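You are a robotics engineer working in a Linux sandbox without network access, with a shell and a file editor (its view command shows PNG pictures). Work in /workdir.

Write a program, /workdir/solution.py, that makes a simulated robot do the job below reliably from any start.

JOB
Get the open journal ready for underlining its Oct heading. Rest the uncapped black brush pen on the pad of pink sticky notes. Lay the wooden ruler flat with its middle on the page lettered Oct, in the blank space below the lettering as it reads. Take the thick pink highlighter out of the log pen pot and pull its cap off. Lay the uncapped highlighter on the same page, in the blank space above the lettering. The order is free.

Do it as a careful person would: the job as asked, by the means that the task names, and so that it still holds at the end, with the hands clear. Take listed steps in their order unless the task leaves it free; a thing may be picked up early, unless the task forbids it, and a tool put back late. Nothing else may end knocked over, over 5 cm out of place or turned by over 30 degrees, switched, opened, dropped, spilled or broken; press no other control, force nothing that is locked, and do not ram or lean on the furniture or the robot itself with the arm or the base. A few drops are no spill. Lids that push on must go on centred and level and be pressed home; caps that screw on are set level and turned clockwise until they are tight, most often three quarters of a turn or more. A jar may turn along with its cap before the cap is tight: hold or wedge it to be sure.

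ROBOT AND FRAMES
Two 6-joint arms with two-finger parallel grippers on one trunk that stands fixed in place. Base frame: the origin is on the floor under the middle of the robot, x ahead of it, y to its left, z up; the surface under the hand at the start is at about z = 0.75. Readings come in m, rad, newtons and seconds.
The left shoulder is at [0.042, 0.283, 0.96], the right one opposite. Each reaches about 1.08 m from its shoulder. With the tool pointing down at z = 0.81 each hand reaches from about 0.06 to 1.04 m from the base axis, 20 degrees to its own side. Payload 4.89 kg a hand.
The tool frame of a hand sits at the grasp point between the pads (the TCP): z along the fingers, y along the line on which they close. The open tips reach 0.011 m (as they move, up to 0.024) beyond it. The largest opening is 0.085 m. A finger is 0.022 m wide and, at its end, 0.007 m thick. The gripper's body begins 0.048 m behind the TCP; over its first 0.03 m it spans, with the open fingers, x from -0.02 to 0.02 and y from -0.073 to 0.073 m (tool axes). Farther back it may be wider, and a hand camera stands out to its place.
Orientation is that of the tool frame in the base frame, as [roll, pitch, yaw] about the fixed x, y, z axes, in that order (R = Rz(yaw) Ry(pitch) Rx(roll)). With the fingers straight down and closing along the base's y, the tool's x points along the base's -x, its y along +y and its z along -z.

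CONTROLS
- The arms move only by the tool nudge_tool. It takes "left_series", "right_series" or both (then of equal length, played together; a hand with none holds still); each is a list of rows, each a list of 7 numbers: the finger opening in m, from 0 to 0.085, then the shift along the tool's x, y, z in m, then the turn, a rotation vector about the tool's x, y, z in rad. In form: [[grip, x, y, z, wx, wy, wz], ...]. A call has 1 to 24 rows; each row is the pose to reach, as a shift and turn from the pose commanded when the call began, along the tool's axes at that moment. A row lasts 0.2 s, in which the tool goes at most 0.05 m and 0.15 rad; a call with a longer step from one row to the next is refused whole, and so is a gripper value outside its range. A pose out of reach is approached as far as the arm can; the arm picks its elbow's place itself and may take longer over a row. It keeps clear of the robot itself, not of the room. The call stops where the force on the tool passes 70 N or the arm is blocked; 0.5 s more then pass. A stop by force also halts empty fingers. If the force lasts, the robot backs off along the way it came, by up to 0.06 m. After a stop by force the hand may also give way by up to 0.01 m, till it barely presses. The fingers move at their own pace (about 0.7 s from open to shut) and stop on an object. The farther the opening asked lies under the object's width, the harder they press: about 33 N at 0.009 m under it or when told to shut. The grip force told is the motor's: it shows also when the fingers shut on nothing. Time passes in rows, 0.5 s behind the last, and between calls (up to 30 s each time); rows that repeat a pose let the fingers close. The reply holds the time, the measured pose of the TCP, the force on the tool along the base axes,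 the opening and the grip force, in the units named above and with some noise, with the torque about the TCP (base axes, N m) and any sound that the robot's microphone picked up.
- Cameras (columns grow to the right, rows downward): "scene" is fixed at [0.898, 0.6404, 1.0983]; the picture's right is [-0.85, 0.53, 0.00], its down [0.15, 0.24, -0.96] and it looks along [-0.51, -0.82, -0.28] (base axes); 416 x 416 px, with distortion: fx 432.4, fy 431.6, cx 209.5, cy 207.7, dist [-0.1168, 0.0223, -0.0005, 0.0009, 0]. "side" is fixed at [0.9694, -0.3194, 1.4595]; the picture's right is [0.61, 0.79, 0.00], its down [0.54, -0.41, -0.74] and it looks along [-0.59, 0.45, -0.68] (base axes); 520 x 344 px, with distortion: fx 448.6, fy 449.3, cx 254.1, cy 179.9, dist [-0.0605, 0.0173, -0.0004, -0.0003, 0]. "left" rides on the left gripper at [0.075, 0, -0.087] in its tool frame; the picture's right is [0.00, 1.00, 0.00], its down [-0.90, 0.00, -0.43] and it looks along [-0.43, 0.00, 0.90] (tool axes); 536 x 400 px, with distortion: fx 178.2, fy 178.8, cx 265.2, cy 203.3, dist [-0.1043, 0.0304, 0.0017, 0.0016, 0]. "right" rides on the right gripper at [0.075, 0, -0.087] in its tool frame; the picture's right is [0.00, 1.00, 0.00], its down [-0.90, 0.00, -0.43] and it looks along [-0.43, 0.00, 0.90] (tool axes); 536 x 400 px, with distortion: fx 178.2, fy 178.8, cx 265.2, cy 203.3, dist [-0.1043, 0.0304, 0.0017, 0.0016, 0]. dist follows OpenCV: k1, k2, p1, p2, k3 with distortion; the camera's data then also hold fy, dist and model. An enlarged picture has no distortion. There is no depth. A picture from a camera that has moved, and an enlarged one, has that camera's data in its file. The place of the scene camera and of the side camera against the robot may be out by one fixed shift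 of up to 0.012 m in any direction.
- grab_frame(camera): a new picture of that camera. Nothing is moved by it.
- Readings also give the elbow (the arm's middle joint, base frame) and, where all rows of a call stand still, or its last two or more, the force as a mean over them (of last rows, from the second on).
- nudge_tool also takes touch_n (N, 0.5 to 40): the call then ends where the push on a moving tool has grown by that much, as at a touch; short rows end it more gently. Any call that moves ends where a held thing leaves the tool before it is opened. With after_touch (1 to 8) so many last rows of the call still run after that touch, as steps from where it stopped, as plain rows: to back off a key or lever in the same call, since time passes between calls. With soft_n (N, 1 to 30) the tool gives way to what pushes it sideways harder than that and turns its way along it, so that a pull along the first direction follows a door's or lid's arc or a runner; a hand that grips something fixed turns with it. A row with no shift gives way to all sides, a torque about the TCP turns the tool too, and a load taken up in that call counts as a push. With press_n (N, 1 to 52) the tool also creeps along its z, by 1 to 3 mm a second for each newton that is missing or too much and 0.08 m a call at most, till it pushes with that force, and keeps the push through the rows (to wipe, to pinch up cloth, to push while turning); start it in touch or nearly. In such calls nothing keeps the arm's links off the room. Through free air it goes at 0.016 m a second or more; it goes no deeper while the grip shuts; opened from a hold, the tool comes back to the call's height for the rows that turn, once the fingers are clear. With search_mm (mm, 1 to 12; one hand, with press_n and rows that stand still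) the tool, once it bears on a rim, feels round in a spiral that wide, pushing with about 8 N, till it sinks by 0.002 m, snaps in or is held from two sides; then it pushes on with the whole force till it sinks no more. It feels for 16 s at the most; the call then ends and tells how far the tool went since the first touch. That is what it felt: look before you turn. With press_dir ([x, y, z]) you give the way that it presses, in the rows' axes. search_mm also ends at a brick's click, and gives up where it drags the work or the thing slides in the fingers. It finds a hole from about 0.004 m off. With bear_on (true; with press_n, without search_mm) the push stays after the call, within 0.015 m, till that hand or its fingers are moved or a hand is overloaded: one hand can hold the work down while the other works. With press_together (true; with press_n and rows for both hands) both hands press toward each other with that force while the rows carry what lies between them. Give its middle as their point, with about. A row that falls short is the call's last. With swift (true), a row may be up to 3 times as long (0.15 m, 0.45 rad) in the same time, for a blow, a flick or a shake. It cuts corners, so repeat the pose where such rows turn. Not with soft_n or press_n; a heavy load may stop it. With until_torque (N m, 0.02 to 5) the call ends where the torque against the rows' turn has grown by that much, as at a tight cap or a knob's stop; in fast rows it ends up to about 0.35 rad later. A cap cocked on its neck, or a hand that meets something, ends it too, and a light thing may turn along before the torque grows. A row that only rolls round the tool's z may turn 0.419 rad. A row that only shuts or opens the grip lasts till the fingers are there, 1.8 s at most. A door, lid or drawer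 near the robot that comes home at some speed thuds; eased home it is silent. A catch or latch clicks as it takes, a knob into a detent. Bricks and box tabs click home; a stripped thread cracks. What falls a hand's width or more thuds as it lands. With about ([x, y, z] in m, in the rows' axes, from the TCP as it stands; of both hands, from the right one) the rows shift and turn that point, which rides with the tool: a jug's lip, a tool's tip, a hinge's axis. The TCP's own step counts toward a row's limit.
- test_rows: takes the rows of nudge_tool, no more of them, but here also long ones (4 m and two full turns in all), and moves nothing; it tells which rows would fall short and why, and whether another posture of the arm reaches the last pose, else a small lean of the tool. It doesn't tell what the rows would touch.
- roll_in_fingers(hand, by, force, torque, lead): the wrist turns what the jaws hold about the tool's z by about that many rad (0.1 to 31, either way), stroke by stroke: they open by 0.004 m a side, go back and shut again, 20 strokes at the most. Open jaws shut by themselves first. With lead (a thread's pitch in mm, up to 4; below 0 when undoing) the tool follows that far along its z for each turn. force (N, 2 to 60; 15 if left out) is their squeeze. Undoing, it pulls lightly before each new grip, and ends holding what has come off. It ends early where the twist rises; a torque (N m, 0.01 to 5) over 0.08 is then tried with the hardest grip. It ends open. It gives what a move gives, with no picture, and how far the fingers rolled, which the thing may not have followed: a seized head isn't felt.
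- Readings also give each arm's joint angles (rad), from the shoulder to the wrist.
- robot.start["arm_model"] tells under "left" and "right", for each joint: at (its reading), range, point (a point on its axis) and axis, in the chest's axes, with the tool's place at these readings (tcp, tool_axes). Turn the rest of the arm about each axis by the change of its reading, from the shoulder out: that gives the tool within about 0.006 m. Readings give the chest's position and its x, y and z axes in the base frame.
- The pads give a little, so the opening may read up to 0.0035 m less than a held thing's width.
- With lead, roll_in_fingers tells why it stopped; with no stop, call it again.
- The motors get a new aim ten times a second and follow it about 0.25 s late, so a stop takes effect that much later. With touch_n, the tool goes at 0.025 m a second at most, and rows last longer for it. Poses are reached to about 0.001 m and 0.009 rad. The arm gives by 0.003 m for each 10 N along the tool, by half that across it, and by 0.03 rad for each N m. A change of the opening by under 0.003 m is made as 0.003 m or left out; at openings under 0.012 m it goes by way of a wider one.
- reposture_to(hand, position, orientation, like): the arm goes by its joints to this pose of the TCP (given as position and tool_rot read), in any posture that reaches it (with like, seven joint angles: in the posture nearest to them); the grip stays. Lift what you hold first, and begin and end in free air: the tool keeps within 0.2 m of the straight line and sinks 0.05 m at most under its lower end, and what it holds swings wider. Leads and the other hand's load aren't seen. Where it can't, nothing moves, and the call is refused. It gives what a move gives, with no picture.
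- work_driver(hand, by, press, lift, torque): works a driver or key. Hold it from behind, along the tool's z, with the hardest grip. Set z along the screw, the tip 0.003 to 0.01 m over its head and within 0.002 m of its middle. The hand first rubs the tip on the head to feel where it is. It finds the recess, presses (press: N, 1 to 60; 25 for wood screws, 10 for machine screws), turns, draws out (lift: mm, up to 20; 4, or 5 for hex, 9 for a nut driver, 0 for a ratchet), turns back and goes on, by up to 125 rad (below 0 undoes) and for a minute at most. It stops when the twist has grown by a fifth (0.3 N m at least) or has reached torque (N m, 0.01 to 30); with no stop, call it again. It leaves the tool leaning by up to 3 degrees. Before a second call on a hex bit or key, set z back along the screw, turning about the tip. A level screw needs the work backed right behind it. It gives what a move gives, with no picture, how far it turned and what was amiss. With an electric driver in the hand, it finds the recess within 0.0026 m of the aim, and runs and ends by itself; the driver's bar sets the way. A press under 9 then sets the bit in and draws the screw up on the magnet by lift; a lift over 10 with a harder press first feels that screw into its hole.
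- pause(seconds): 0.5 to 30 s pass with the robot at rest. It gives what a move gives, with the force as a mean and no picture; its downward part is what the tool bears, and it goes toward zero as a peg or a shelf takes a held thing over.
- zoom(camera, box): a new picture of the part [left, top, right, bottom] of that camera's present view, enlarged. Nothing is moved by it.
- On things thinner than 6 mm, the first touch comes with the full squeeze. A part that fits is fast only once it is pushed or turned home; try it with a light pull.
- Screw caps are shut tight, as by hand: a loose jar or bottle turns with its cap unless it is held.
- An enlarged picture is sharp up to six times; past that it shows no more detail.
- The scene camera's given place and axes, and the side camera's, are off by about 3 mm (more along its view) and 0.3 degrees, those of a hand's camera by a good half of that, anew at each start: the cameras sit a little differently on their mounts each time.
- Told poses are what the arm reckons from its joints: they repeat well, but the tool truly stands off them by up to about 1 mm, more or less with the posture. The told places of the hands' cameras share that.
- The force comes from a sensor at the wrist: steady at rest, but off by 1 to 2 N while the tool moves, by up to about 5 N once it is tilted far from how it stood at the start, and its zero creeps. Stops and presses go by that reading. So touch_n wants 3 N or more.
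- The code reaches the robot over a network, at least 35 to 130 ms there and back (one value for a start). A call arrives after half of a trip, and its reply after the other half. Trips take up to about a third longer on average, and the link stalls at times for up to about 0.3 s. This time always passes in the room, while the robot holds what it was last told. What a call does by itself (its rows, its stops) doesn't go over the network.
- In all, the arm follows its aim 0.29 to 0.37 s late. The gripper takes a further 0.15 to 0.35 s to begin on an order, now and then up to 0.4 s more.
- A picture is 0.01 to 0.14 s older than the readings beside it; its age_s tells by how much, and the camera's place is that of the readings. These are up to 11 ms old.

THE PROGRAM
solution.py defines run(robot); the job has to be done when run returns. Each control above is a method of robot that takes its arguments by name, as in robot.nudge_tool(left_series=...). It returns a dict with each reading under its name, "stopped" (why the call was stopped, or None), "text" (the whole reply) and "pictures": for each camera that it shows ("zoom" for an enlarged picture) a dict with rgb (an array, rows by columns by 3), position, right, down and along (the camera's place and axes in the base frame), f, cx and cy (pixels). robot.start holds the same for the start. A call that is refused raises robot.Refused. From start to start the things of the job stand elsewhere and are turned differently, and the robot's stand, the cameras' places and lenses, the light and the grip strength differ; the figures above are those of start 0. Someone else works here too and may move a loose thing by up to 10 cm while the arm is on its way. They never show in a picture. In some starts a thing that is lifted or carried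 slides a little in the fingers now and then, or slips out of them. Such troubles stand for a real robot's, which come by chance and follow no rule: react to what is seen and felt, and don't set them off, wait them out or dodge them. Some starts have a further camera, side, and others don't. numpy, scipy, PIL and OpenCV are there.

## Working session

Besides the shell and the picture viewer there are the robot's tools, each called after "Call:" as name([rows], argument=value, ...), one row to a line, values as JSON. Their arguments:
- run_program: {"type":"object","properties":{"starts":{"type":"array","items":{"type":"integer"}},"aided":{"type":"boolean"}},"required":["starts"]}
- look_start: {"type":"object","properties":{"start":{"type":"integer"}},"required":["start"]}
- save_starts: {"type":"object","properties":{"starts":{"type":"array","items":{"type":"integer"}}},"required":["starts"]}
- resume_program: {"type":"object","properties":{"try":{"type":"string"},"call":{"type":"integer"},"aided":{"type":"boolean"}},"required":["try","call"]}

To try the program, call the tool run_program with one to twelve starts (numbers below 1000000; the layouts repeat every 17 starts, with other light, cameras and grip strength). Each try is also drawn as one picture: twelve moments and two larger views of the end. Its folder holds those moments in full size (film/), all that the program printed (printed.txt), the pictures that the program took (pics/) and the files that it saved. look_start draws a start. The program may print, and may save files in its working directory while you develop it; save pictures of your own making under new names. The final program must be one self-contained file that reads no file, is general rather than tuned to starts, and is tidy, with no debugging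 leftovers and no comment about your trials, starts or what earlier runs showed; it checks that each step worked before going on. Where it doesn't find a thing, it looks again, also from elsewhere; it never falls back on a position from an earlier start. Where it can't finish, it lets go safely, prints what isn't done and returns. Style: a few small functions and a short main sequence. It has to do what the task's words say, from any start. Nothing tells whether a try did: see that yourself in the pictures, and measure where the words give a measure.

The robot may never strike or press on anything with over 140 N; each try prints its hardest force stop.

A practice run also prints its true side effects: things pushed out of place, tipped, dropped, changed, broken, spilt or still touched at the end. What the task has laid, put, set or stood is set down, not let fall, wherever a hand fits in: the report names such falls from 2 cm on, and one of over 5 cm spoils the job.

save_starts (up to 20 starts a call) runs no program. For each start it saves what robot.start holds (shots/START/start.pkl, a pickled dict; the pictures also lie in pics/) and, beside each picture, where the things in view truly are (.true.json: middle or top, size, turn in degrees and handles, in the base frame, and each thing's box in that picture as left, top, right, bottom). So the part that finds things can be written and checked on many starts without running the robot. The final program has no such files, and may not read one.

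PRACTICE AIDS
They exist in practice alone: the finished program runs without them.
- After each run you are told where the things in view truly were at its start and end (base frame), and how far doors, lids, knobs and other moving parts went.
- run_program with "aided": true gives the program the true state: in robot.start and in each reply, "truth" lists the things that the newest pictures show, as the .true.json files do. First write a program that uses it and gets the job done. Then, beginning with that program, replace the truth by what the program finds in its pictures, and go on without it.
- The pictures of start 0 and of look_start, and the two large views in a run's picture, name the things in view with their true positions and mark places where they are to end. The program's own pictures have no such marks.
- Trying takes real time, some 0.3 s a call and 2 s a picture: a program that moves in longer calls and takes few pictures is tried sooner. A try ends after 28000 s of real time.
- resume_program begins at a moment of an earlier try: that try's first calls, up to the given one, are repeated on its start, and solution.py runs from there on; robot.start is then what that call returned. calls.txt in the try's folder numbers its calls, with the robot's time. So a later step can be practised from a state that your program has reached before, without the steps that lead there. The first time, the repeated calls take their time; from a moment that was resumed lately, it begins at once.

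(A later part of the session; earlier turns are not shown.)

Call:
run_program(starts=[102,103,104,105,106,107,108,109,110])

```text
start 102: the program ran to its end; ended at 240 s after 126 calls; force stops 0; side effects: none; picture: runs/023_start102/film.png
truly, at the start (base frame, m): purple-ink brush pen middle [0.628, 0.042, 0.761], turned -1.0 degrees; sticky notes middle [0.479, -0.021, 0.755], turned 26.0 degrees; ruler middle [0.366, 0.023, 0.751], turned -85.0 degrees; october page foot space top [0.592, 0.13, 0.757], turned -90.0 degrees; pink highlighter middle [0.73, 0.027, 0.818], turned 77.0 degrees; october page heading space top [0.728, 0.13, 0.757], turned -90.0 degrees; pencil middle [0.61, -0.2, 0.754], turned -12.0 degrees; purple pen cap middle [0.601, -0.112, 0.755], turned 32.0 degrees; thermal printer design dial middle [0.679, -0.352, 0.807], turned to -0.0 degrees (shut -45.0, open 45.0); ice cream sticker middle [0.667, 0.385, 0.758], turned -94.0 degrees; tracker page fold middle [0.656, 0.322, 0.759], turned to 0.9 degrees (shut 0.0, open 60.0); earth sticker middle [0.675, 0.296, 0.762], turned -90.0 degrees; tracker page fold middle [0.656, 0.281, 0.763], turned to 0.8 degrees (shut 0.0, open 60.0); clear sticker sheet middle [0.668, 0.41, 0.758], turned -94.0 degrees; macaron sticker middle [0.612, 0.379, 0.759], turned -91.0 degrees; sticker pack middle [0.682, 0.41, 0.755], turned -94.0 degrees
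truly, at the end (base frame, m): purple-ink brush pen middle [0.477, -0.017, 0.765], turned 7.0 degrees; sticky notes middle [0.479, -0.021, 0.755], turned 26.0 degrees; ruler middle [0.593, 0.104, 0.759], turned -90.0 degrees; october page foot space top [0.592, 0.13, 0.757], turned -90.0 degrees; pink highlighter middle [0.729, 0.131, 0.765], turned 180.0 degrees; october page heading space top [0.728, 0.13, 0.757], turned -90.0 degrees; gold tassel middle [0.553, 0.395, 0.751], turned -70.0 degrees; sticker pack end flap middle [0.585, 0.416, 0.759], turned to -0.0 degrees (shut 0.0, open 178.0); sticker sheet fold middle [0.591, 0.415, 0.758], turned to 0.9 degrees (shut 0.0, open 70.0); washi tape roll middle [0.585, 0.518, 0.757], turned -20.0 degrees; cupcake sticker middle [0.608, 0.448, 0.759], turned -94.0 degrees; cheesecake sticker middle [0.607, 0.418, 0.759], turned -94.0 degrees; macaron sticker middle [0.612, 0.379, 0.759], turned -91.0 degrees; sticker sheet fold middle [0.622, 0.413, 0.758], turned to 1.7 degrees (shut 0.0, open 70.0); sticker book cover middle [0.62, 0.395, 0.757], turned to -0.0 degrees (shut 0.0, open 175.0); sticker book middle [0.62, 0.395, 0.753], turned -94.0 degrees
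truly, parts that move: thermal printer design dial turns from -45 (shut) to 45 (open) degrees: -0 at the start, -0 to -0 on the way, -0 at the end; tracker page fold turns from 0 (shut) to 60 (open) degrees: 0.9 at the start, 0.9 to 0.9 on the way, 0.9 at the end; tracker page fold turns from 0 (shut) to 60 (open) degrees: 0.8 at the start, 0.8 to 0.8 on the way, 0.8 at the end; tracker page fold turns from 0 (shut) to 60 (open) degrees: 0 at the start, 0 to 0 on the way, 0 at the end; tracker page fold turns from 0 (shut) to 60 (open) degrees: -0.6 at the start, -0.6 to -0.6 on the way, -0.6 at the end; tracker page turns from 0 (shut) to 124 (open) degrees: -0.3 at the start, -28.2 to -0.3 on the way, -24.9 at the end; october page turns from 0 (shut) to 178 (open) degrees: -0 at the start, -0 to -0 on the way, -0 at the end; thermal printer lid turns from 0 (shut) to 105 (open) degrees: -0 at the start, -0 to -0 on the way, -0 at the end
Done.

start 103: the program ran to its end; ended at 279 s after 157 calls; force stops 0; side effects: none; picture: runs/023_start103/film.png
truly, at the start (base frame, m): purple-ink brush pen middle [0.678, -0.008, 0.761], turned -1.0 degrees; sticky notes middle [0.538, -0.153, 0.755], turned -12.0 degrees; ruler middle [0.412, 0.266, 0.751], turned -164.0 degrees; october page foot space top [0.642, 0.08, 0.757], turned -90.0 degrees; pink highlighter middle [0.78, -0.023, 0.818], turned 77.0 degrees; october page heading space top [0.778, 0.08, 0.757], turned -90.0 degrees; tracker page fold middle [0.706, 0.231, 0.763], turned to 0.8 degrees (shut 0.0, open 60.0); tracker page fold middle [0.706, 0.191, 0.766], turned to -0.6 degrees (shut 0.0, open 60.0); striped planet sticker middle [0.621, 0.179, 0.766], turned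 -90.0 degrees; earth sticker middle [0.725, 0.246, 0.762], turned -90.0 degrees; tracker page fold middle [0.706, 0.272, 0.759], turned to 0.9 degrees (shut 0.0, open 60.0); tracker page fold middle [0.706, 0.167, 0.764], turned to 0.0 degrees (shut 0.0, open 60.0); journal cover middle [0.705, 0.223, 0.753], turned to -0.0 degrees (shut 179.0, open 0.0); tracker page middle [0.706, 0.155, 0.761], turned to -0.3 degrees (shut 0.0, open 124.0); macaron sticker middle [0.662, 0.329, 0.759], turned -91.0 degrees; sticker book cover middle [0.67, 0.345, 0.757], turned to -0.0 degrees (shut 0.0, open 175.0)
truly, at the end (base frame, m): purple-ink brush pen middle [0.542, -0.15, 0.765], turned -1.0 degrees; sticky notes middle [0.538, -0.153, 0.755], turned -12.0 degrees; ruler middle [0.645, 0.052, 0.76], turned -91.0 degrees; october page foot space top [0.642, 0.08, 0.757], turned -90.0 degrees; pink highlighter middle [0.782, 0.086, 0.765], turned -180.0 degrees; october page heading space top [0.778, 0.08, 0.757], turned -90.0 degrees; washi tape roll middle [0.635, 0.468, 0.757], turned -20.0 degrees; gold tassel middle [0.603, 0.345, 0.751], turned -70.0 degrees; sticker pack end flap middle [0.635, 0.366, 0.759], turned to -0.0 degrees (shut 0.0, open 178.0); cherry sticker middle [0.636, 0.356, 0.758], turned -94.0 degrees; sticker sheet fold middle [0.641, 0.365, 0.758], turned to 0.9 degrees (shut 0.0, open 70.0); cupcake sticker middle [0.658, 0.398, 0.759], turned -94.0 degrees; cheesecake sticker middle [0.657, 0.368, 0.759], turned -94.0 degrees; thermal printer design dial middle [0.729, -0.402, 0.807], turned to -0.0 degrees (shut -45.0, open 45.0); sticker sheet fold middle [0.672, 0.363, 0.758], turned to 1.7 degrees (shut 0.0, open 70.0); macaron sticker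 middle [0.662, 0.329, 0.759], turned -91.0 degrees
truly, parts that move: tracker page fold turns from 0 (shut) to 60 (open) degrees: 0.8 at the start, 0.8 to 0.8 on the way, 0.8 at the end; tracker page fold turns from 0 (shut) to 60 (open) degrees: -0.6 at the start, -0.6 to -0.6 on the way, -0.6 at the end; tracker page fold turns from 0 (shut) to 60 (open) degrees: 0.9 at the start, 0.9 to 0.9 on the way, 0.9 at the end; tracker page fold turns from 0 (shut) to 60 (open) degrees: 0 at the start, 0 to 0 on the way, 0 at the end; journal cover turns from 179 (shut) to 0 (open) degrees: -0 at the start, -0 to -0 on the way, -0 at the end; tracker page turns from 0 (shut) to 124 (open) degrees: -0.3 at the start, -16.5 to -0.3 on the way, -15.4 at the end; sticker book cover turns from 0 (shut) to 175 (open) degrees: -0 at the start, -0 to -0 on the way, -0 at the end; sticker pack end flap turns from 0 (shut) to 178 (open) degrees: -0 at the start, -0 to -0 on the way, -0 at the end
Done.

start 104: the program ran to its end; ended at 239 s after 126 calls; force stops 0; side effects: none; picture: runs/023_start104/film.png
truly, at the start (base frame, m): purple-ink brush pen middle [0.628, -0.008, 0.761], turned -1.0 degrees; sticky notes middle [0.441, -0.129, 0.755], turned -113.0 degrees; ruler middle [0.342, 0.201, 0.751], turned -85.0 degrees; october page foot space top [0.592, 0.08, 0.757], turned -90.0 degrees; pink highlighter middle [0.73, -0.023, 0.818], turned 77.0 degrees; october page heading space top [0.728, 0.08, 0.757], turned -90.0 degrees; donut sticker middle [0.656, 0.391, 0.758], turned -94.0 degrees; clear sticker sheet middle [0.668, 0.36, 0.758], turned -94.0 degrees; sticker sheet fold middle [0.622, 0.363, 0.758], turned to 1.7 degrees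 (shut 0.0, open 70.0); chocolate cake sticker middle [0.696, 0.39, 0.758], turned -94.0 degrees; sticker pack middle [0.682, 0.36, 0.755], turned -94.0 degrees; ice cream sticker middle [0.667, 0.335, 0.758], turned -94.0 degrees; cupcake sticker middle [0.608, 0.398, 0.759], turned -94.0 degrees; cheesecake sticker middle [0.607, 0.368, 0.759], turned -94.0 degrees; sticker book cover middle [0.62, 0.345, 0.757], turned to -0.0 degrees (shut 0.0, open 175.0); sticker sheet fold middle [0.712, 0.357, 0.756], turned to -2.3 degrees (shut 0.0, open 70.0)
truly, at the end (base frame, m): purple-ink brush pen middle [0.441, -0.124, 0.765], turned -1.0 degrees; sticky notes middle [0.441, -0.129, 0.755], turned -113.0 degrees; ruler middle [0.589, 0.053, 0.759], turned -90.0 degrees; october page foot space top [0.592, 0.08, 0.757], turned -90.0 degrees; pink highlighter middle [0.724, 0.072, 0.765], turned 180.0 degrees; october page heading space top [0.728, 0.08, 0.757], turned -90.0 degrees; washi tape roll middle [0.585, 0.468, 0.757], turned -20.0 degrees; sticker pack end flap middle [0.585, 0.366, 0.759], turned to -0.0 degrees (shut 0.0, open 178.0); gold tassel middle [0.553, 0.345, 0.751], turned -70.0 degrees; sticker sheet fold middle [0.591, 0.365, 0.758], turned to 0.9 degrees (shut 0.0, open 70.0); cupcake sticker middle [0.608, 0.398, 0.759], turned -94.0 degrees; thermal printer design dial middle [0.679, -0.402, 0.807], turned to -0.0 degrees (shut -45.0, open 45.0); cheesecake sticker middle [0.607, 0.368, 0.759], turned -94.0 degrees; orange star sticker middle [0.611, 0.527, 0.75], turned -97.0 degrees; sticker sheet fold middle [0.622, 0.363, 0.758], turned to 1.7 degrees (shut 0.0, open 70.0); macaron sticker middle [0.612, 0.329, 0.759], turned -91.0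 degrees
truly, parts that move: sticker sheet fold turns from 0 (shut) to 70 (open) degrees: 1.7 at the start, 1.7 to 1.7 on the way, 1.7 at the end; sticker book cover turns from 0 (shut) to 175 (open) degrees: -0 at the start, -0 to -0 on the way, -0 at the end; sticker sheet fold turns from 0 (shut) to 70 (open) degrees: -2.3 at the start, -2.3 to -2.3 on the way, -2.3 at the end; tracker page fold turns from 0 (shut) to 60 (open) degrees: -0.6 at the start, -0.6 to -0.6 on the way, -0.6 at the end; tracker page fold turns from 0 (shut) to 60 (open) degrees: 0 at the start, 0 to 0 on the way, 0 at the end; tracker page fold turns from 0 (shut) to 60 (open) degrees: 0.8 at the start, 0.8 to 0.8 on the way, 0.8 at the end; tracker page turns from 0 (shut) to 124 (open) degrees: -0.3 at the start, -25.6 to -0.3 on the way, -23.4 at the end; journal cover turns from 179 (shut) to 0 (open) degrees: -0 at the start, -0 to -0 on the way, -0 at the end
Done.

start 105: the program ran to its end; ended at 250 s after 126 calls; force stops 0; side effects: none; picture: runs/023_start105/film.png
truly, at the start (base frame, m): purple-ink brush pen middle [0.628, -0.008, 0.761], turned -1.0 degrees; sticky notes middle [0.331, -0.365, 0.755], turned -14.0 degrees; ruler middle [0.367, 0.351, 0.751], turned 119.0 degrees; october page foot space top [0.592, 0.08, 0.757], turned -90.0 degrees; pink highlighter middle [0.73, -0.023, 0.818], turned 77.0 degrees; october page heading space top [0.728, 0.08, 0.757], turned -90.0 degrees; thermal printer design dial middle [0.679, -0.402, 0.807], turned to -0.0 degrees (shut -45.0, open 45.0); print key middle [0.677, -0.43, 0.802], slid to -0.0 (shut 0.0, open 0.002); pencil middle [0.61, -0.25, 0.754], turned -12.0 degrees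; striped planet sticker middle [0.571, 0.179, 0.766], turned -90.0 degrees; thermal printer lid middle [0.749, -0.43, 0.805], turned to -0.0 degrees (shut 0.0, open 105.0); tracker page fold middle [0.656, 0.231, 0.763], turned to 0.8 degrees (shut 0.0, open 60.0); tracker page fold middle [0.656, 0.191, 0.766], turned to -0.6 degrees (shut 0.0, open 60.0); tracker page fold middle [0.656, 0.167, 0.764], turned to 0.0 degrees (shut 0.0, open 60.0); thermal printer middle [0.692, -0.43, 0.778], turned -90.0 degrees; tracker page fold middle [0.656, 0.272, 0.759], turned to 0.9 degrees (shut 0.0, open 60.0)
truly, at the end (base frame, m): purple-ink brush pen middle [0.332, -0.362, 0.765], turned 0.0 degrees; sticky notes middle [0.331, -0.365, 0.755], turned -14.0 degrees; ruler middle [0.591, 0.054, 0.759], turned 90.0 degrees; october page foot space top [0.592, 0.08, 0.757], turned -90.0 degrees; pink highlighter middle [0.727, 0.08, 0.765], turned 180.0 degrees; october page heading space top [0.728, 0.08, 0.757], turned -90.0 degrees; washi tape roll middle [0.585, 0.468, 0.757], turned -20.0 degrees; sticker pack end flap middle [0.585, 0.366, 0.759], turned to -0.0 degrees (shut 0.0, open 178.0); gold tassel middle [0.553, 0.345, 0.751], turned -70.0 degrees; cherry sticker middle [0.586, 0.356, 0.758], turned -94.0 degrees; sticker sheet fold middle [0.591, 0.365, 0.758], turned to 0.9 degrees (shut 0.0, open 70.0); cupcake sticker middle [0.608, 0.398, 0.759], turned -94.0 degrees; print key middle [0.677, -0.43, 0.802], slid to -0.0 (shut 0.0, open 0.002); thermal printer design dial middle [0.679, -0.402, 0.807], turned to -0.0 degrees (shut -45.0, open 45.0); cheesecake sticker middle [0.607, 0.368, 0.759], turned -94.0 degrees; sticker sheet fold middle [0.622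, 0.363, 0.758], turned to 1.7 degrees (shut 0.0, open 70.0)
truly, parts that move: thermal printer design dial turns from -45 (shut) to 45 (open) degrees: -0 at the start, -0 to -0 on the way, -0 at the end; print key slides from 0 (shut) to 2 (open) mm: -0 at the start, -0 to -0 on the way, -0 at the end; thermal printer lid turns from 0 (shut) to 105 (open) degrees: -0 at the start, -0 to -0 on the way, -0 at the end; tracker page fold turns from 0 (shut) to 60 (open) degrees: 0.8 at the start, 0.8 to 0.8 on the way, 0.8 at the end; tracker page fold turns from 0 (shut) to 60 (open) degrees: -0.6 at the start, -0.6 to -0.6 on the way, -0.6 at the end; tracker page fold turns from 0 (shut) to 60 (open) degrees: 0 at the start, 0 to 0 on the way, 0 at the end; tracker page fold turns from 0 (shut) to 60 (open) degrees: 0.9 at the start, 0.9 to 0.9 on the way, 0.9 at the end; tracker page turns from 0 (shut) to 124 (open) degrees: -0.3 at the start, -25.3 to -0.3 on the way, -20.1 at the end
Done.

start 106: the program ran to its end; ended at 242 s after 126 calls; force stops 0; side effects: none; picture: runs/023_start106/film.png
truly, at the start (base frame, m): purple-ink brush pen middle [0.578, -0.008, 0.761], turned -1.0 degrees; sticky notes middle [0.401, -0.338, 0.755], turned 132.0 degrees; ruler middle [0.407, 0.141, 0.751], turned 86.0 degrees; october page foot space top [0.542, 0.08, 0.757], turned -90.0 degrees; pink highlighter middle [0.68, -0.022, 0.818], turned 77.0 degrees; october page heading space top [0.678, 0.08, 0.757], turned -90.0 degrees; thermal printer design dial middle [0.629, -0.402, 0.807], turned to -0.0 degrees (shut -45.0, open 45.0); pencil middle [0.56, -0.25, 0.754], turned -12.0 degrees; print key middle [0.627, -0.43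, 0.802], slid to -0.0 (shut 0.0, open 0.002); earth sticker middle [0.625, 0.246, 0.762], turned -90.0 degrees; purple pen cap middle [0.551, -0.162, 0.755], turned 32.0 degrees; tracker page fold middle [0.606, 0.231, 0.763], turned to 0.8 degrees (shut 0.0, open 60.0); ringed planet sticker middle [0.7, 0.246, 0.762], turned -90.0 degrees; tracker page fold middle [0.606, 0.272, 0.759], turned to 0.9 degrees (shut 0.0, open 60.0); tracker page fold middle [0.606, 0.191, 0.766], turned to -0.6 degrees (shut 0.0, open 60.0); pink highlighter cap middle [0.675, -0.015, 0.866], turned 77.0 degrees
truly, at the end (base frame, m): purple-ink brush pen middle [0.401, -0.336, 0.765], turned -1.0 degrees; sticky notes middle [0.401, -0.338, 0.755], turned 132.0 degrees; ruler middle [0.538, 0.056, 0.759], turned 90.0 degrees; october page foot space top [0.542, 0.08, 0.757], turned -90.0 degrees; pink highlighter middle [0.674, 0.078, 0.765], turned 180.0 degrees; october page heading space top [0.678, 0.08, 0.757], turned -90.0 degrees; washi tape roll middle [0.535, 0.468, 0.757], turned -20.0 degrees; print key middle [0.627, -0.43, 0.802], slid to -0.0 (shut 0.0, open 0.002); thermal printer design dial middle [0.629, -0.402, 0.807], turned to -0.0 degrees (shut -45.0, open 45.0); sticker pack end flap middle [0.535, 0.366, 0.759], turned to -0.0 degrees (shut 0.0, open 178.0); cupcake sticker middle [0.558, 0.398, 0.759], turned -94.0 degrees; sticker sheet fold middle [0.541, 0.365, 0.758], turned to 0.9 degrees (shut 0.0, open 70.0); cherry sticker middle [0.536, 0.356, 0.758], turned -94.0 degrees; gold tassel middle [0.503, 0.345, 0.751], turned -70.0 degrees; cheesecake sticker middle [0.557, 0.368, 0.759], turned -94.0 degrees; sticker sheet fold middle [0.572, 0.363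, 0.758], turned to 1.7 degrees (shut 0.0, open 70.0)
truly, parts that move: thermal printer design dial turns from -45 (shut) to 45 (open) degrees: -0 at the start, -0 to -0 on the way, -0 at the end; print key slides from 0 (shut) to 2 (open) mm: -0 at the start, -0 to -0 on the way, -0 at the end; tracker page fold turns from 0 (shut) to 60 (open) degrees: 0.8 at the start, 0.8 to 0.8 on the way, 0.8 at the end; tracker page fold turns from 0 (shut) to 60 (open) degrees: 0.9 at the start, 0.9 to 0.9 on the way, 0.9 at the end; tracker page fold turns from 0 (shut) to 60 (open) degrees: -0.6 at the start, -0.6 to -0.6 on the way, -0.6 at the end; tracker page fold turns from 0 (shut) to 60 (open) degrees: 0 at the start, 0 to 0 on the way, 0 at the end; tracker page turns from 0 (shut) to 124 (open) degrees: -0.3 at the start, -26.4 to -0.3 on the way, -20.8 at the end; journal cover turns from 179 (shut) to 0 (open) degrees: -0 at the start, -0 to -0 on the way, -0 at the end
Done.

start 107: the program ran to its end; ended at 274 s after 146 calls; force stops 0; side effects: none; picture: runs/023_start107/film.png
truly, at the start (base frame, m): purple-ink brush pen middle [0.678, 0.042, 0.761], turned -1.0 degrees; sticky notes middle [0.343, -0.089, 0.755], turned 112.0 degrees; ruler middle [0.47, 0.119, 0.751], turned 55.0 degrees; october page foot space top [0.642, 0.13, 0.757], turned -90.0 degrees; pink highlighter middle [0.78, 0.027, 0.818], turned 77.0 degrees; october page heading space top [0.778, 0.13, 0.757], turned -90.0 degrees; macaron sticker middle [0.662, 0.379, 0.759], turned -91.0 degrees; gold tassel middle [0.603, 0.395, 0.751], turned -70.0 degrees; sticker pack end flap middle [0.635, 0.416, 0.759], turned to -0.0 degrees (shut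 0.0, open 178.0); sticker sheet fold middle [0.641, 0.415, 0.758], turned to 0.9 degrees (shut 0.0, open 70.0); striped planet sticker middle [0.621, 0.229, 0.766], turned -90.0 degrees; sticker book cover middle [0.67, 0.395, 0.757], turned to -0.0 degrees (shut 0.0, open 175.0); cheesecake sticker middle [0.657, 0.418, 0.759], turned -94.0 degrees; sticker sheet fold middle [0.672, 0.413, 0.758], turned to 1.7 degrees (shut 0.0, open 70.0); sticker book middle [0.67, 0.395, 0.753], turned -94.0 degrees; tracker page fold middle [0.706, 0.322, 0.759], turned to 0.9 degrees (shut 0.0, open 60.0)
truly, at the end (base frame, m): purple-ink brush pen middle [0.346, -0.092, 0.765], turned -116.0 degrees; sticky notes middle [0.343, -0.089, 0.755], turned 112.0 degrees; ruler middle [0.642, 0.101, 0.76], turned 90.0 degrees; october page foot space top [0.642, 0.13, 0.757], turned -90.0 degrees; pink highlighter middle [0.779, 0.128, 0.765], turned -180.0 degrees; october page heading space top [0.778, 0.13, 0.757], turned -90.0 degrees; gold tassel middle [0.603, 0.395, 0.751], turned -70.0 degrees; sticker pack end flap middle [0.635, 0.416, 0.759], turned to -0.0 degrees (shut 0.0, open 178.0); cherry sticker middle [0.636, 0.406, 0.758], turned -94.0 degrees; sticker sheet fold middle [0.641, 0.415, 0.758], turned to 0.9 degrees (shut 0.0, open 70.0); washi tape roll middle [0.635, 0.518, 0.757], turned -20.0 degrees; cupcake sticker middle [0.658, 0.448, 0.759], turned -94.0 degrees; cheesecake sticker middle [0.657, 0.418, 0.759], turned -94.0 degrees; macaron sticker middle [0.662, 0.379, 0.759], turned -91.0 degrees; sticker sheet fold middle [0.672, 0.413, 0.758], turned to 1.7 degrees (shut 0.0, open 70.0); sticker book cover middle [0.67, 0.395, 0.757], turned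 to -0.0 degrees (shut 0.0, open 175.0)
truly, parts that move: sticker pack end flap turns from 0 (shut) to 178 (open) degrees: -0 at the start, -0 to -0 on the way, -0 at the end; sticker sheet fold turns from 0 (shut) to 70 (open) degrees: 0.9 at the start, 0.9 to 0.9 on the way, 0.9 at the end; sticker book cover turns from 0 (shut) to 175 (open) degrees: -0 at the start, -0 to -0 on the way, -0 at the end; sticker sheet fold turns from 0 (shut) to 70 (open) degrees: 1.7 at the start, 1.7 to 1.7 on the way, 1.7 at the end; tracker page fold turns from 0 (shut) to 60 (open) degrees: 0.9 at the start, 0.9 to 5.5 on the way, 3.9 at the end; tracker page fold turns from 0 (shut) to 60 (open) degrees: 0 at the start, 0 to 0 on the way, 0 at the end; tracker page fold turns from 0 (shut) to 60 (open) degrees: -0.6 at the start, -0.6 to -0.6 on the way, -0.6 at the end; tracker page turns from 0 (shut) to 124 (open) degrees: -0.3 at the start, -27.5 to -0.3 on the way, -15.6 at the end
Done.

start 108: the program ran to its end; ended at 232 s after 125 calls; force stops 0; side effects: none; picture: runs/023_start108/film.png
truly, at the start (base frame, m): purple-ink brush pen middle [0.628, -0.008, 0.761], turned -1.0 degrees; sticky notes middle [0.333, -0.18, 0.755], turned -140.0 degrees; ruler middle [0.43, 0.084, 0.751], turned -89.0 degrees; october page foot space top [0.592, 0.08, 0.757], turned -90.0 degrees; pink highlighter middle [0.73, -0.023, 0.818], turned 77.0 degrees; october page heading space top [0.728, 0.08, 0.757], turned -90.0 degrees; striped planet sticker middle [0.571, 0.179, 0.766], turned -90.0 degrees; tracker page fold middle [0.656, 0.191, 0.766], turned to -0.6 degrees (shut 0.0, open 60.0); tracker page fold middle [0.656, 0.231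, 0.763], turned to 0.8 degrees (shut 0.0, open 60.0); tracker page fold middle [0.656, 0.167, 0.764], turned to 0.0 degrees (shut 0.0, open 60.0); earth sticker middle [0.675, 0.246, 0.762], turned -90.0 degrees; tracker page fold middle [0.656, 0.272, 0.759], turned to 0.9 degrees (shut 0.0, open 60.0); journal cover middle [0.655, 0.223, 0.753], turned to -0.0 degrees (shut 179.0, open 0.0); tracker page middle [0.656, 0.155, 0.761], turned to -0.3 degrees (shut 0.0, open 124.0); macaron sticker middle [0.612, 0.329, 0.759], turned -91.0 degrees; sticker book cover middle [0.62, 0.345, 0.757], turned to -0.0 degrees (shut 0.0, open 175.0)
truly, at the end (base frame, m): purple-ink brush pen middle [0.335, -0.177, 0.765], turned 0.0 degrees; sticky notes middle [0.333, -0.18, 0.755], turned -140.0 degrees; ruler middle [0.593, 0.056, 0.759], turned -90.0 degrees; october page foot space top [0.592, 0.08, 0.757], turned -90.0 degrees; pink highlighter middle [0.729, 0.064, 0.765], turned 180.0 degrees; october page heading space top [0.728, 0.08, 0.757], turned -90.0 degrees; washi tape roll middle [0.585, 0.468, 0.757], turned -20.0 degrees; sticker pack end flap middle [0.585, 0.366, 0.759], turned to -0.0 degrees (shut 0.0, open 178.0); gold tassel middle [0.553, 0.345, 0.751], turned -70.0 degrees; cherry sticker middle [0.586, 0.356, 0.758], turned -94.0 degrees; sticker sheet fold middle [0.591, 0.365, 0.758], turned to 0.9 degrees (shut 0.0, open 70.0); cupcake sticker middle [0.608, 0.398, 0.759], turned -94.0 degrees; thermal printer power switch middle [0.675, -0.449, 0.805], slid to 0.0 (shut 0.0, open 0.01); cheesecake sticker middle [0.607, 0.368, 0.759], turned -94.0 degrees; print key middle [0.677, -0.43, 0.802], slid to -0.0 (shut 0.0, open 0.002); thermal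 printer design dial middle [0.679, -0.402, 0.807], turned to -0.0 degrees (shut -45.0, open 45.0)
truly, parts that move: tracker page fold turns from 0 (shut) to 60 (open) degrees: -0.6 at the start, -0.6 to -0.6 on the way, -0.6 at the end; tracker page fold turns from 0 (shut) to 60 (open) degrees: 0.8 at the start, 0.8 to 0.8 on the way, 0.8 at the end; tracker page fold turns from 0 (shut) to 60 (open) degrees: 0 at the start, 0 to 0 on the way, 0 at the end; tracker page fold turns from 0 (shut) to 60 (open) degrees: 0.9 at the start, 0.9 to 0.9 on the way, 0.9 at the end; journal cover turns from 179 (shut) to 0 (open) degrees: -0 at the start, -0 to -0 on the way, -0 at the end; tracker page turns from 0 (shut) to 124 (open) degrees: -0.3 at the start, -28.9 to -0.3 on the way, -23.2 at the end; sticker book cover turns from 0 (shut) to 175 (open) degrees: -0 at the start, -0 to -0 on the way, -0 at the end; thermal printer design dial turns from -45 (shut) to 45 (open) degrees: -0 at the start, -0 to -0 on the way, -0 at the end
Done.

start 109: the program ran to its end; ended at 263 s after 137 calls; force stops 0; side effects: none; picture: runs/023_start109/film.png
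truly, at the start (base frame, m): purple-ink brush pen middle [0.628, 0.042, 0.761], turned -1.0 degrees; sticky notes middle [0.384, -0.28, 0.755], turned 175.0 degrees; ruler middle [0.402, 0.128, 0.751], turned -113.0 degrees; october page foot space top [0.592, 0.13, 0.757], turned -90.0 degrees; pink highlighter middle [0.73, 0.027, 0.818], turned 77.0 degrees; october page heading space top [0.728, 0.13, 0.757], turned -90.0 degrees; pink highlighter cap middle [0.725, 0.035, 0.866], turned 77.0 degrees; purple pen cap middle [0.601, -0.112, 0.755], turned 32.0 degrees; striped planet sticker middle [0.571, 0.229, 0.766], turned -90.0 degrees; tracker page fold middle [0.656, 0.241, 0.766], turned to -0.6 degrees (shut 0.0, open 60.0); pencil middle [0.61, -0.2, 0.754], turned -12.0 degrees; tracker page fold middle [0.656, 0.217, 0.764], turned to 0.0 degrees (shut 0.0, open 60.0); tracker page middle [0.656, 0.205, 0.761], turned to -0.3 degrees (shut 0.0, open 124.0); tracker page fold middle [0.656, 0.281, 0.763], turned to 0.8 degrees (shut 0.0, open 60.0); earth sticker middle [0.675, 0.296, 0.762], turned -90.0 degrees; journal cover middle [0.655, 0.273, 0.753], turned to -0.0 degrees (shut 179.0, open 0.0)
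truly, at the end (base frame, m): purple-ink brush pen middle [0.387, -0.275, 0.765], turned -1.0 degrees; sticky notes middle [0.384, -0.28, 0.755], turned 175.0 degrees; ruler middle [0.591, 0.106, 0.759], turned -90.0 degrees; october page foot space top [0.592, 0.13, 0.757], turned -90.0 degrees; pink highlighter middle [0.728, 0.129, 0.765], turned 180.0 degrees; october page heading space top [0.728, 0.13, 0.757], turned -90.0 degrees; gold tassel middle [0.553, 0.395, 0.751], turned -70.0 degrees; sticker pack end flap middle [0.585, 0.416, 0.759], turned to -0.0 degrees (shut 0.0, open 178.0); sticker sheet fold middle [0.591, 0.415, 0.758], turned to 0.9 degrees (shut 0.0, open 70.0); washi tape roll middle [0.585, 0.518, 0.757], turned -20.0 degrees; cupcake sticker middle [0.608, 0.448, 0.759], turned -94.0 degrees; cheesecake sticker middle [0.607, 0.418, 0.759], turned -94.0 degrees; macaron sticker middle [0.612, 0.379, 0.759], turned -91.0 degrees; sticker sheet fold middle [0.622, 0.413, 0.758], turned to 1.7 degrees (shut 0.0, open 70.0); sticker book cover middle [0.62, 0.395, 0.757], turned to -0.0 degrees (shut 0.0, open 175.0); sticker book middle [0.62, 0.395, 0.753], turned -94.0 degrees
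truly, parts that move: tracker page fold turns from 0 (shut) to 60 (open) degrees: -0.6 at the start, -0.6 to -0.6 on the way, -0.6 at the end; tracker page fold turns from 0 (shut) to 60 (open) degrees: 0 at the start, 0 to 0 on the way, 0 at the end; tracker page turns from 0 (shut) to 124 (open) degrees: -0.3 at the start, -26 to -0.3 on the way, -24.9 at the end; tracker page fold turns from 0 (shut) to 60 (open) degrees: 0.8 at the start, 0.8 to 0.8 on the way, 0.8 at the end; journal cover turns from 179 (shut) to 0 (open) degrees: -0 at the start, -0 to -0 on the way, -0 at the end; thermal printer design dial turns from -45 (shut) to 45 (open) degrees: -0 at the start, -0 to -0 on the way, -0 at the end; october page turns from 0 (shut) to 178 (open) degrees: -0 at the start, -0 to -0 on the way, -0 at the end; thermal printer lid turns from 0 (shut) to 105 (open) degrees: -0 at the start, -0 to -0 on the way, -0 at the end
Done.

start 110: the program ran to its end; ended at 235 s after 126 calls; force stops 0; side effects: none; picture: runs/023_start110/film.png
truly, at the start (base frame, m): purple-ink brush pen middle [0.628, -0.008, 0.761], turned -1.0 degrees; sticky notes middle [0.358, -0.04, 0.755], turned 114.0 degrees; ruler middle [0.392, 0.165, 0.751], turned -122.0 degrees; october page foot space top [0.592, 0.08, 0.757], turned -90.0 degrees; pink highlighter middle [0.73, -0.023, 0.818], turned 77.0 degrees; october page heading space top [0.728, 0.08, 0.757], turned -90.0 degrees; coral sunburst sticker middle [0.569, 0.205, 0.766], turned -90.0 degrees; striped planet sticker middle [0.571, 0.179, 0.766], turned -90.0 degrees; purple pen cap middle [0.601, -0.162, 0.755], turned 32.0 degrees; tracker page fold middle [0.656, 0.191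, 0.766], turned to -0.6 degrees (shut 0.0, open 60.0); tracker page fold middle [0.656, 0.231, 0.763], turned to 0.8 degrees (shut 0.0, open 60.0); pencil middle [0.61, -0.25, 0.754], turned -12.0 degrees; pink highlighter cap middle [0.725, -0.015, 0.866], turned 77.0 degrees; tracker page fold middle [0.656, 0.167, 0.764], turned to 0.0 degrees (shut 0.0, open 60.0); earth sticker middle [0.675, 0.246, 0.762], turned -90.0 degrees; tracker page fold middle [0.656, 0.272, 0.759], turned to 0.9 degrees (shut 0.0, open 60.0)
truly, at the end (base frame, m): purple-ink brush pen middle [0.364, -0.038, 0.765], turned -55.0 degrees; sticky notes middle [0.358, -0.04, 0.755], turned 114.0 degrees; ruler middle [0.591, 0.056, 0.759], turned -90.0 degrees; october page foot space top [0.592, 0.08, 0.757], turned -90.0 degrees; pink highlighter middle [0.726, 0.068, 0.765], turned 180.0 degrees; october page heading space top [0.728, 0.08, 0.757], turned -90.0 degrees; washi tape roll middle [0.585, 0.468, 0.757], turned -20.0 degrees; sticker pack end flap middle [0.585, 0.366, 0.759], turned to -0.0 degrees (shut 0.0, open 178.0); gold tassel middle [0.553, 0.345, 0.751], turned -70.0 degrees; sticker sheet fold middle [0.591, 0.365, 0.758], turned to 0.9 degrees (shut 0.0, open 70.0); cupcake sticker middle [0.608, 0.398, 0.759], turned -94.0 degrees; thermal printer design dial middle [0.679, -0.402, 0.807], turned to -0.0 degrees (shut -45.0, open 45.0); cheesecake sticker middle [0.607, 0.368, 0.759], turned -94.0 degrees; sticker sheet fold middle [0.622, 0.363, 0.758], turned to 1.7 degrees (shut 0.0, open 70.0); macaron sticker middle [0.612, 0.329, 0.759], turned -91.0 degrees; sticker book cover middle [0.62, 0.345, 0.757], turned to -0.0 degrees (shut 0.0, open 175.0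)
truly, parts that move: tracker page fold turns from 0 (shut) to 60 (open) degrees: -0.6 at the start, -0.6 to -0.6 on the way, -0.6 at the end; tracker page fold turns from 0 (shut) to 60 (open) degrees: 0.8 at the start, 0.8 to 0.9 on the way, 0.9 at the end; tracker page fold turns from 0 (shut) to 60 (open) degrees: 0 at the start, 0 to 0 on the way, 0 at the end; tracker page fold turns from 0 (shut) to 60 (open) degrees: 0.9 at the start, 0.9 to 0.9 on the way, 0.9 at the end; tracker page turns from 0 (shut) to 124 (open) degrees: -0.3 at the start, -27.7 to -0.3 on the way, -24.4 at the end; thermal printer design dial turns from -45 (shut) to 45 (open) degrees: -0 at the start, -0 to -0 on the way, -0 at the end; journal cover turns from 179 (shut) to 0 (open) degrees: -0 at the start, -0 to -0 on the way, -0 at the end; sticker pack end flap turns from 0 (shut) to 178 (open) degrees: -0 at the start, -0 to -0 on the way, -0 at the end
Done.
```

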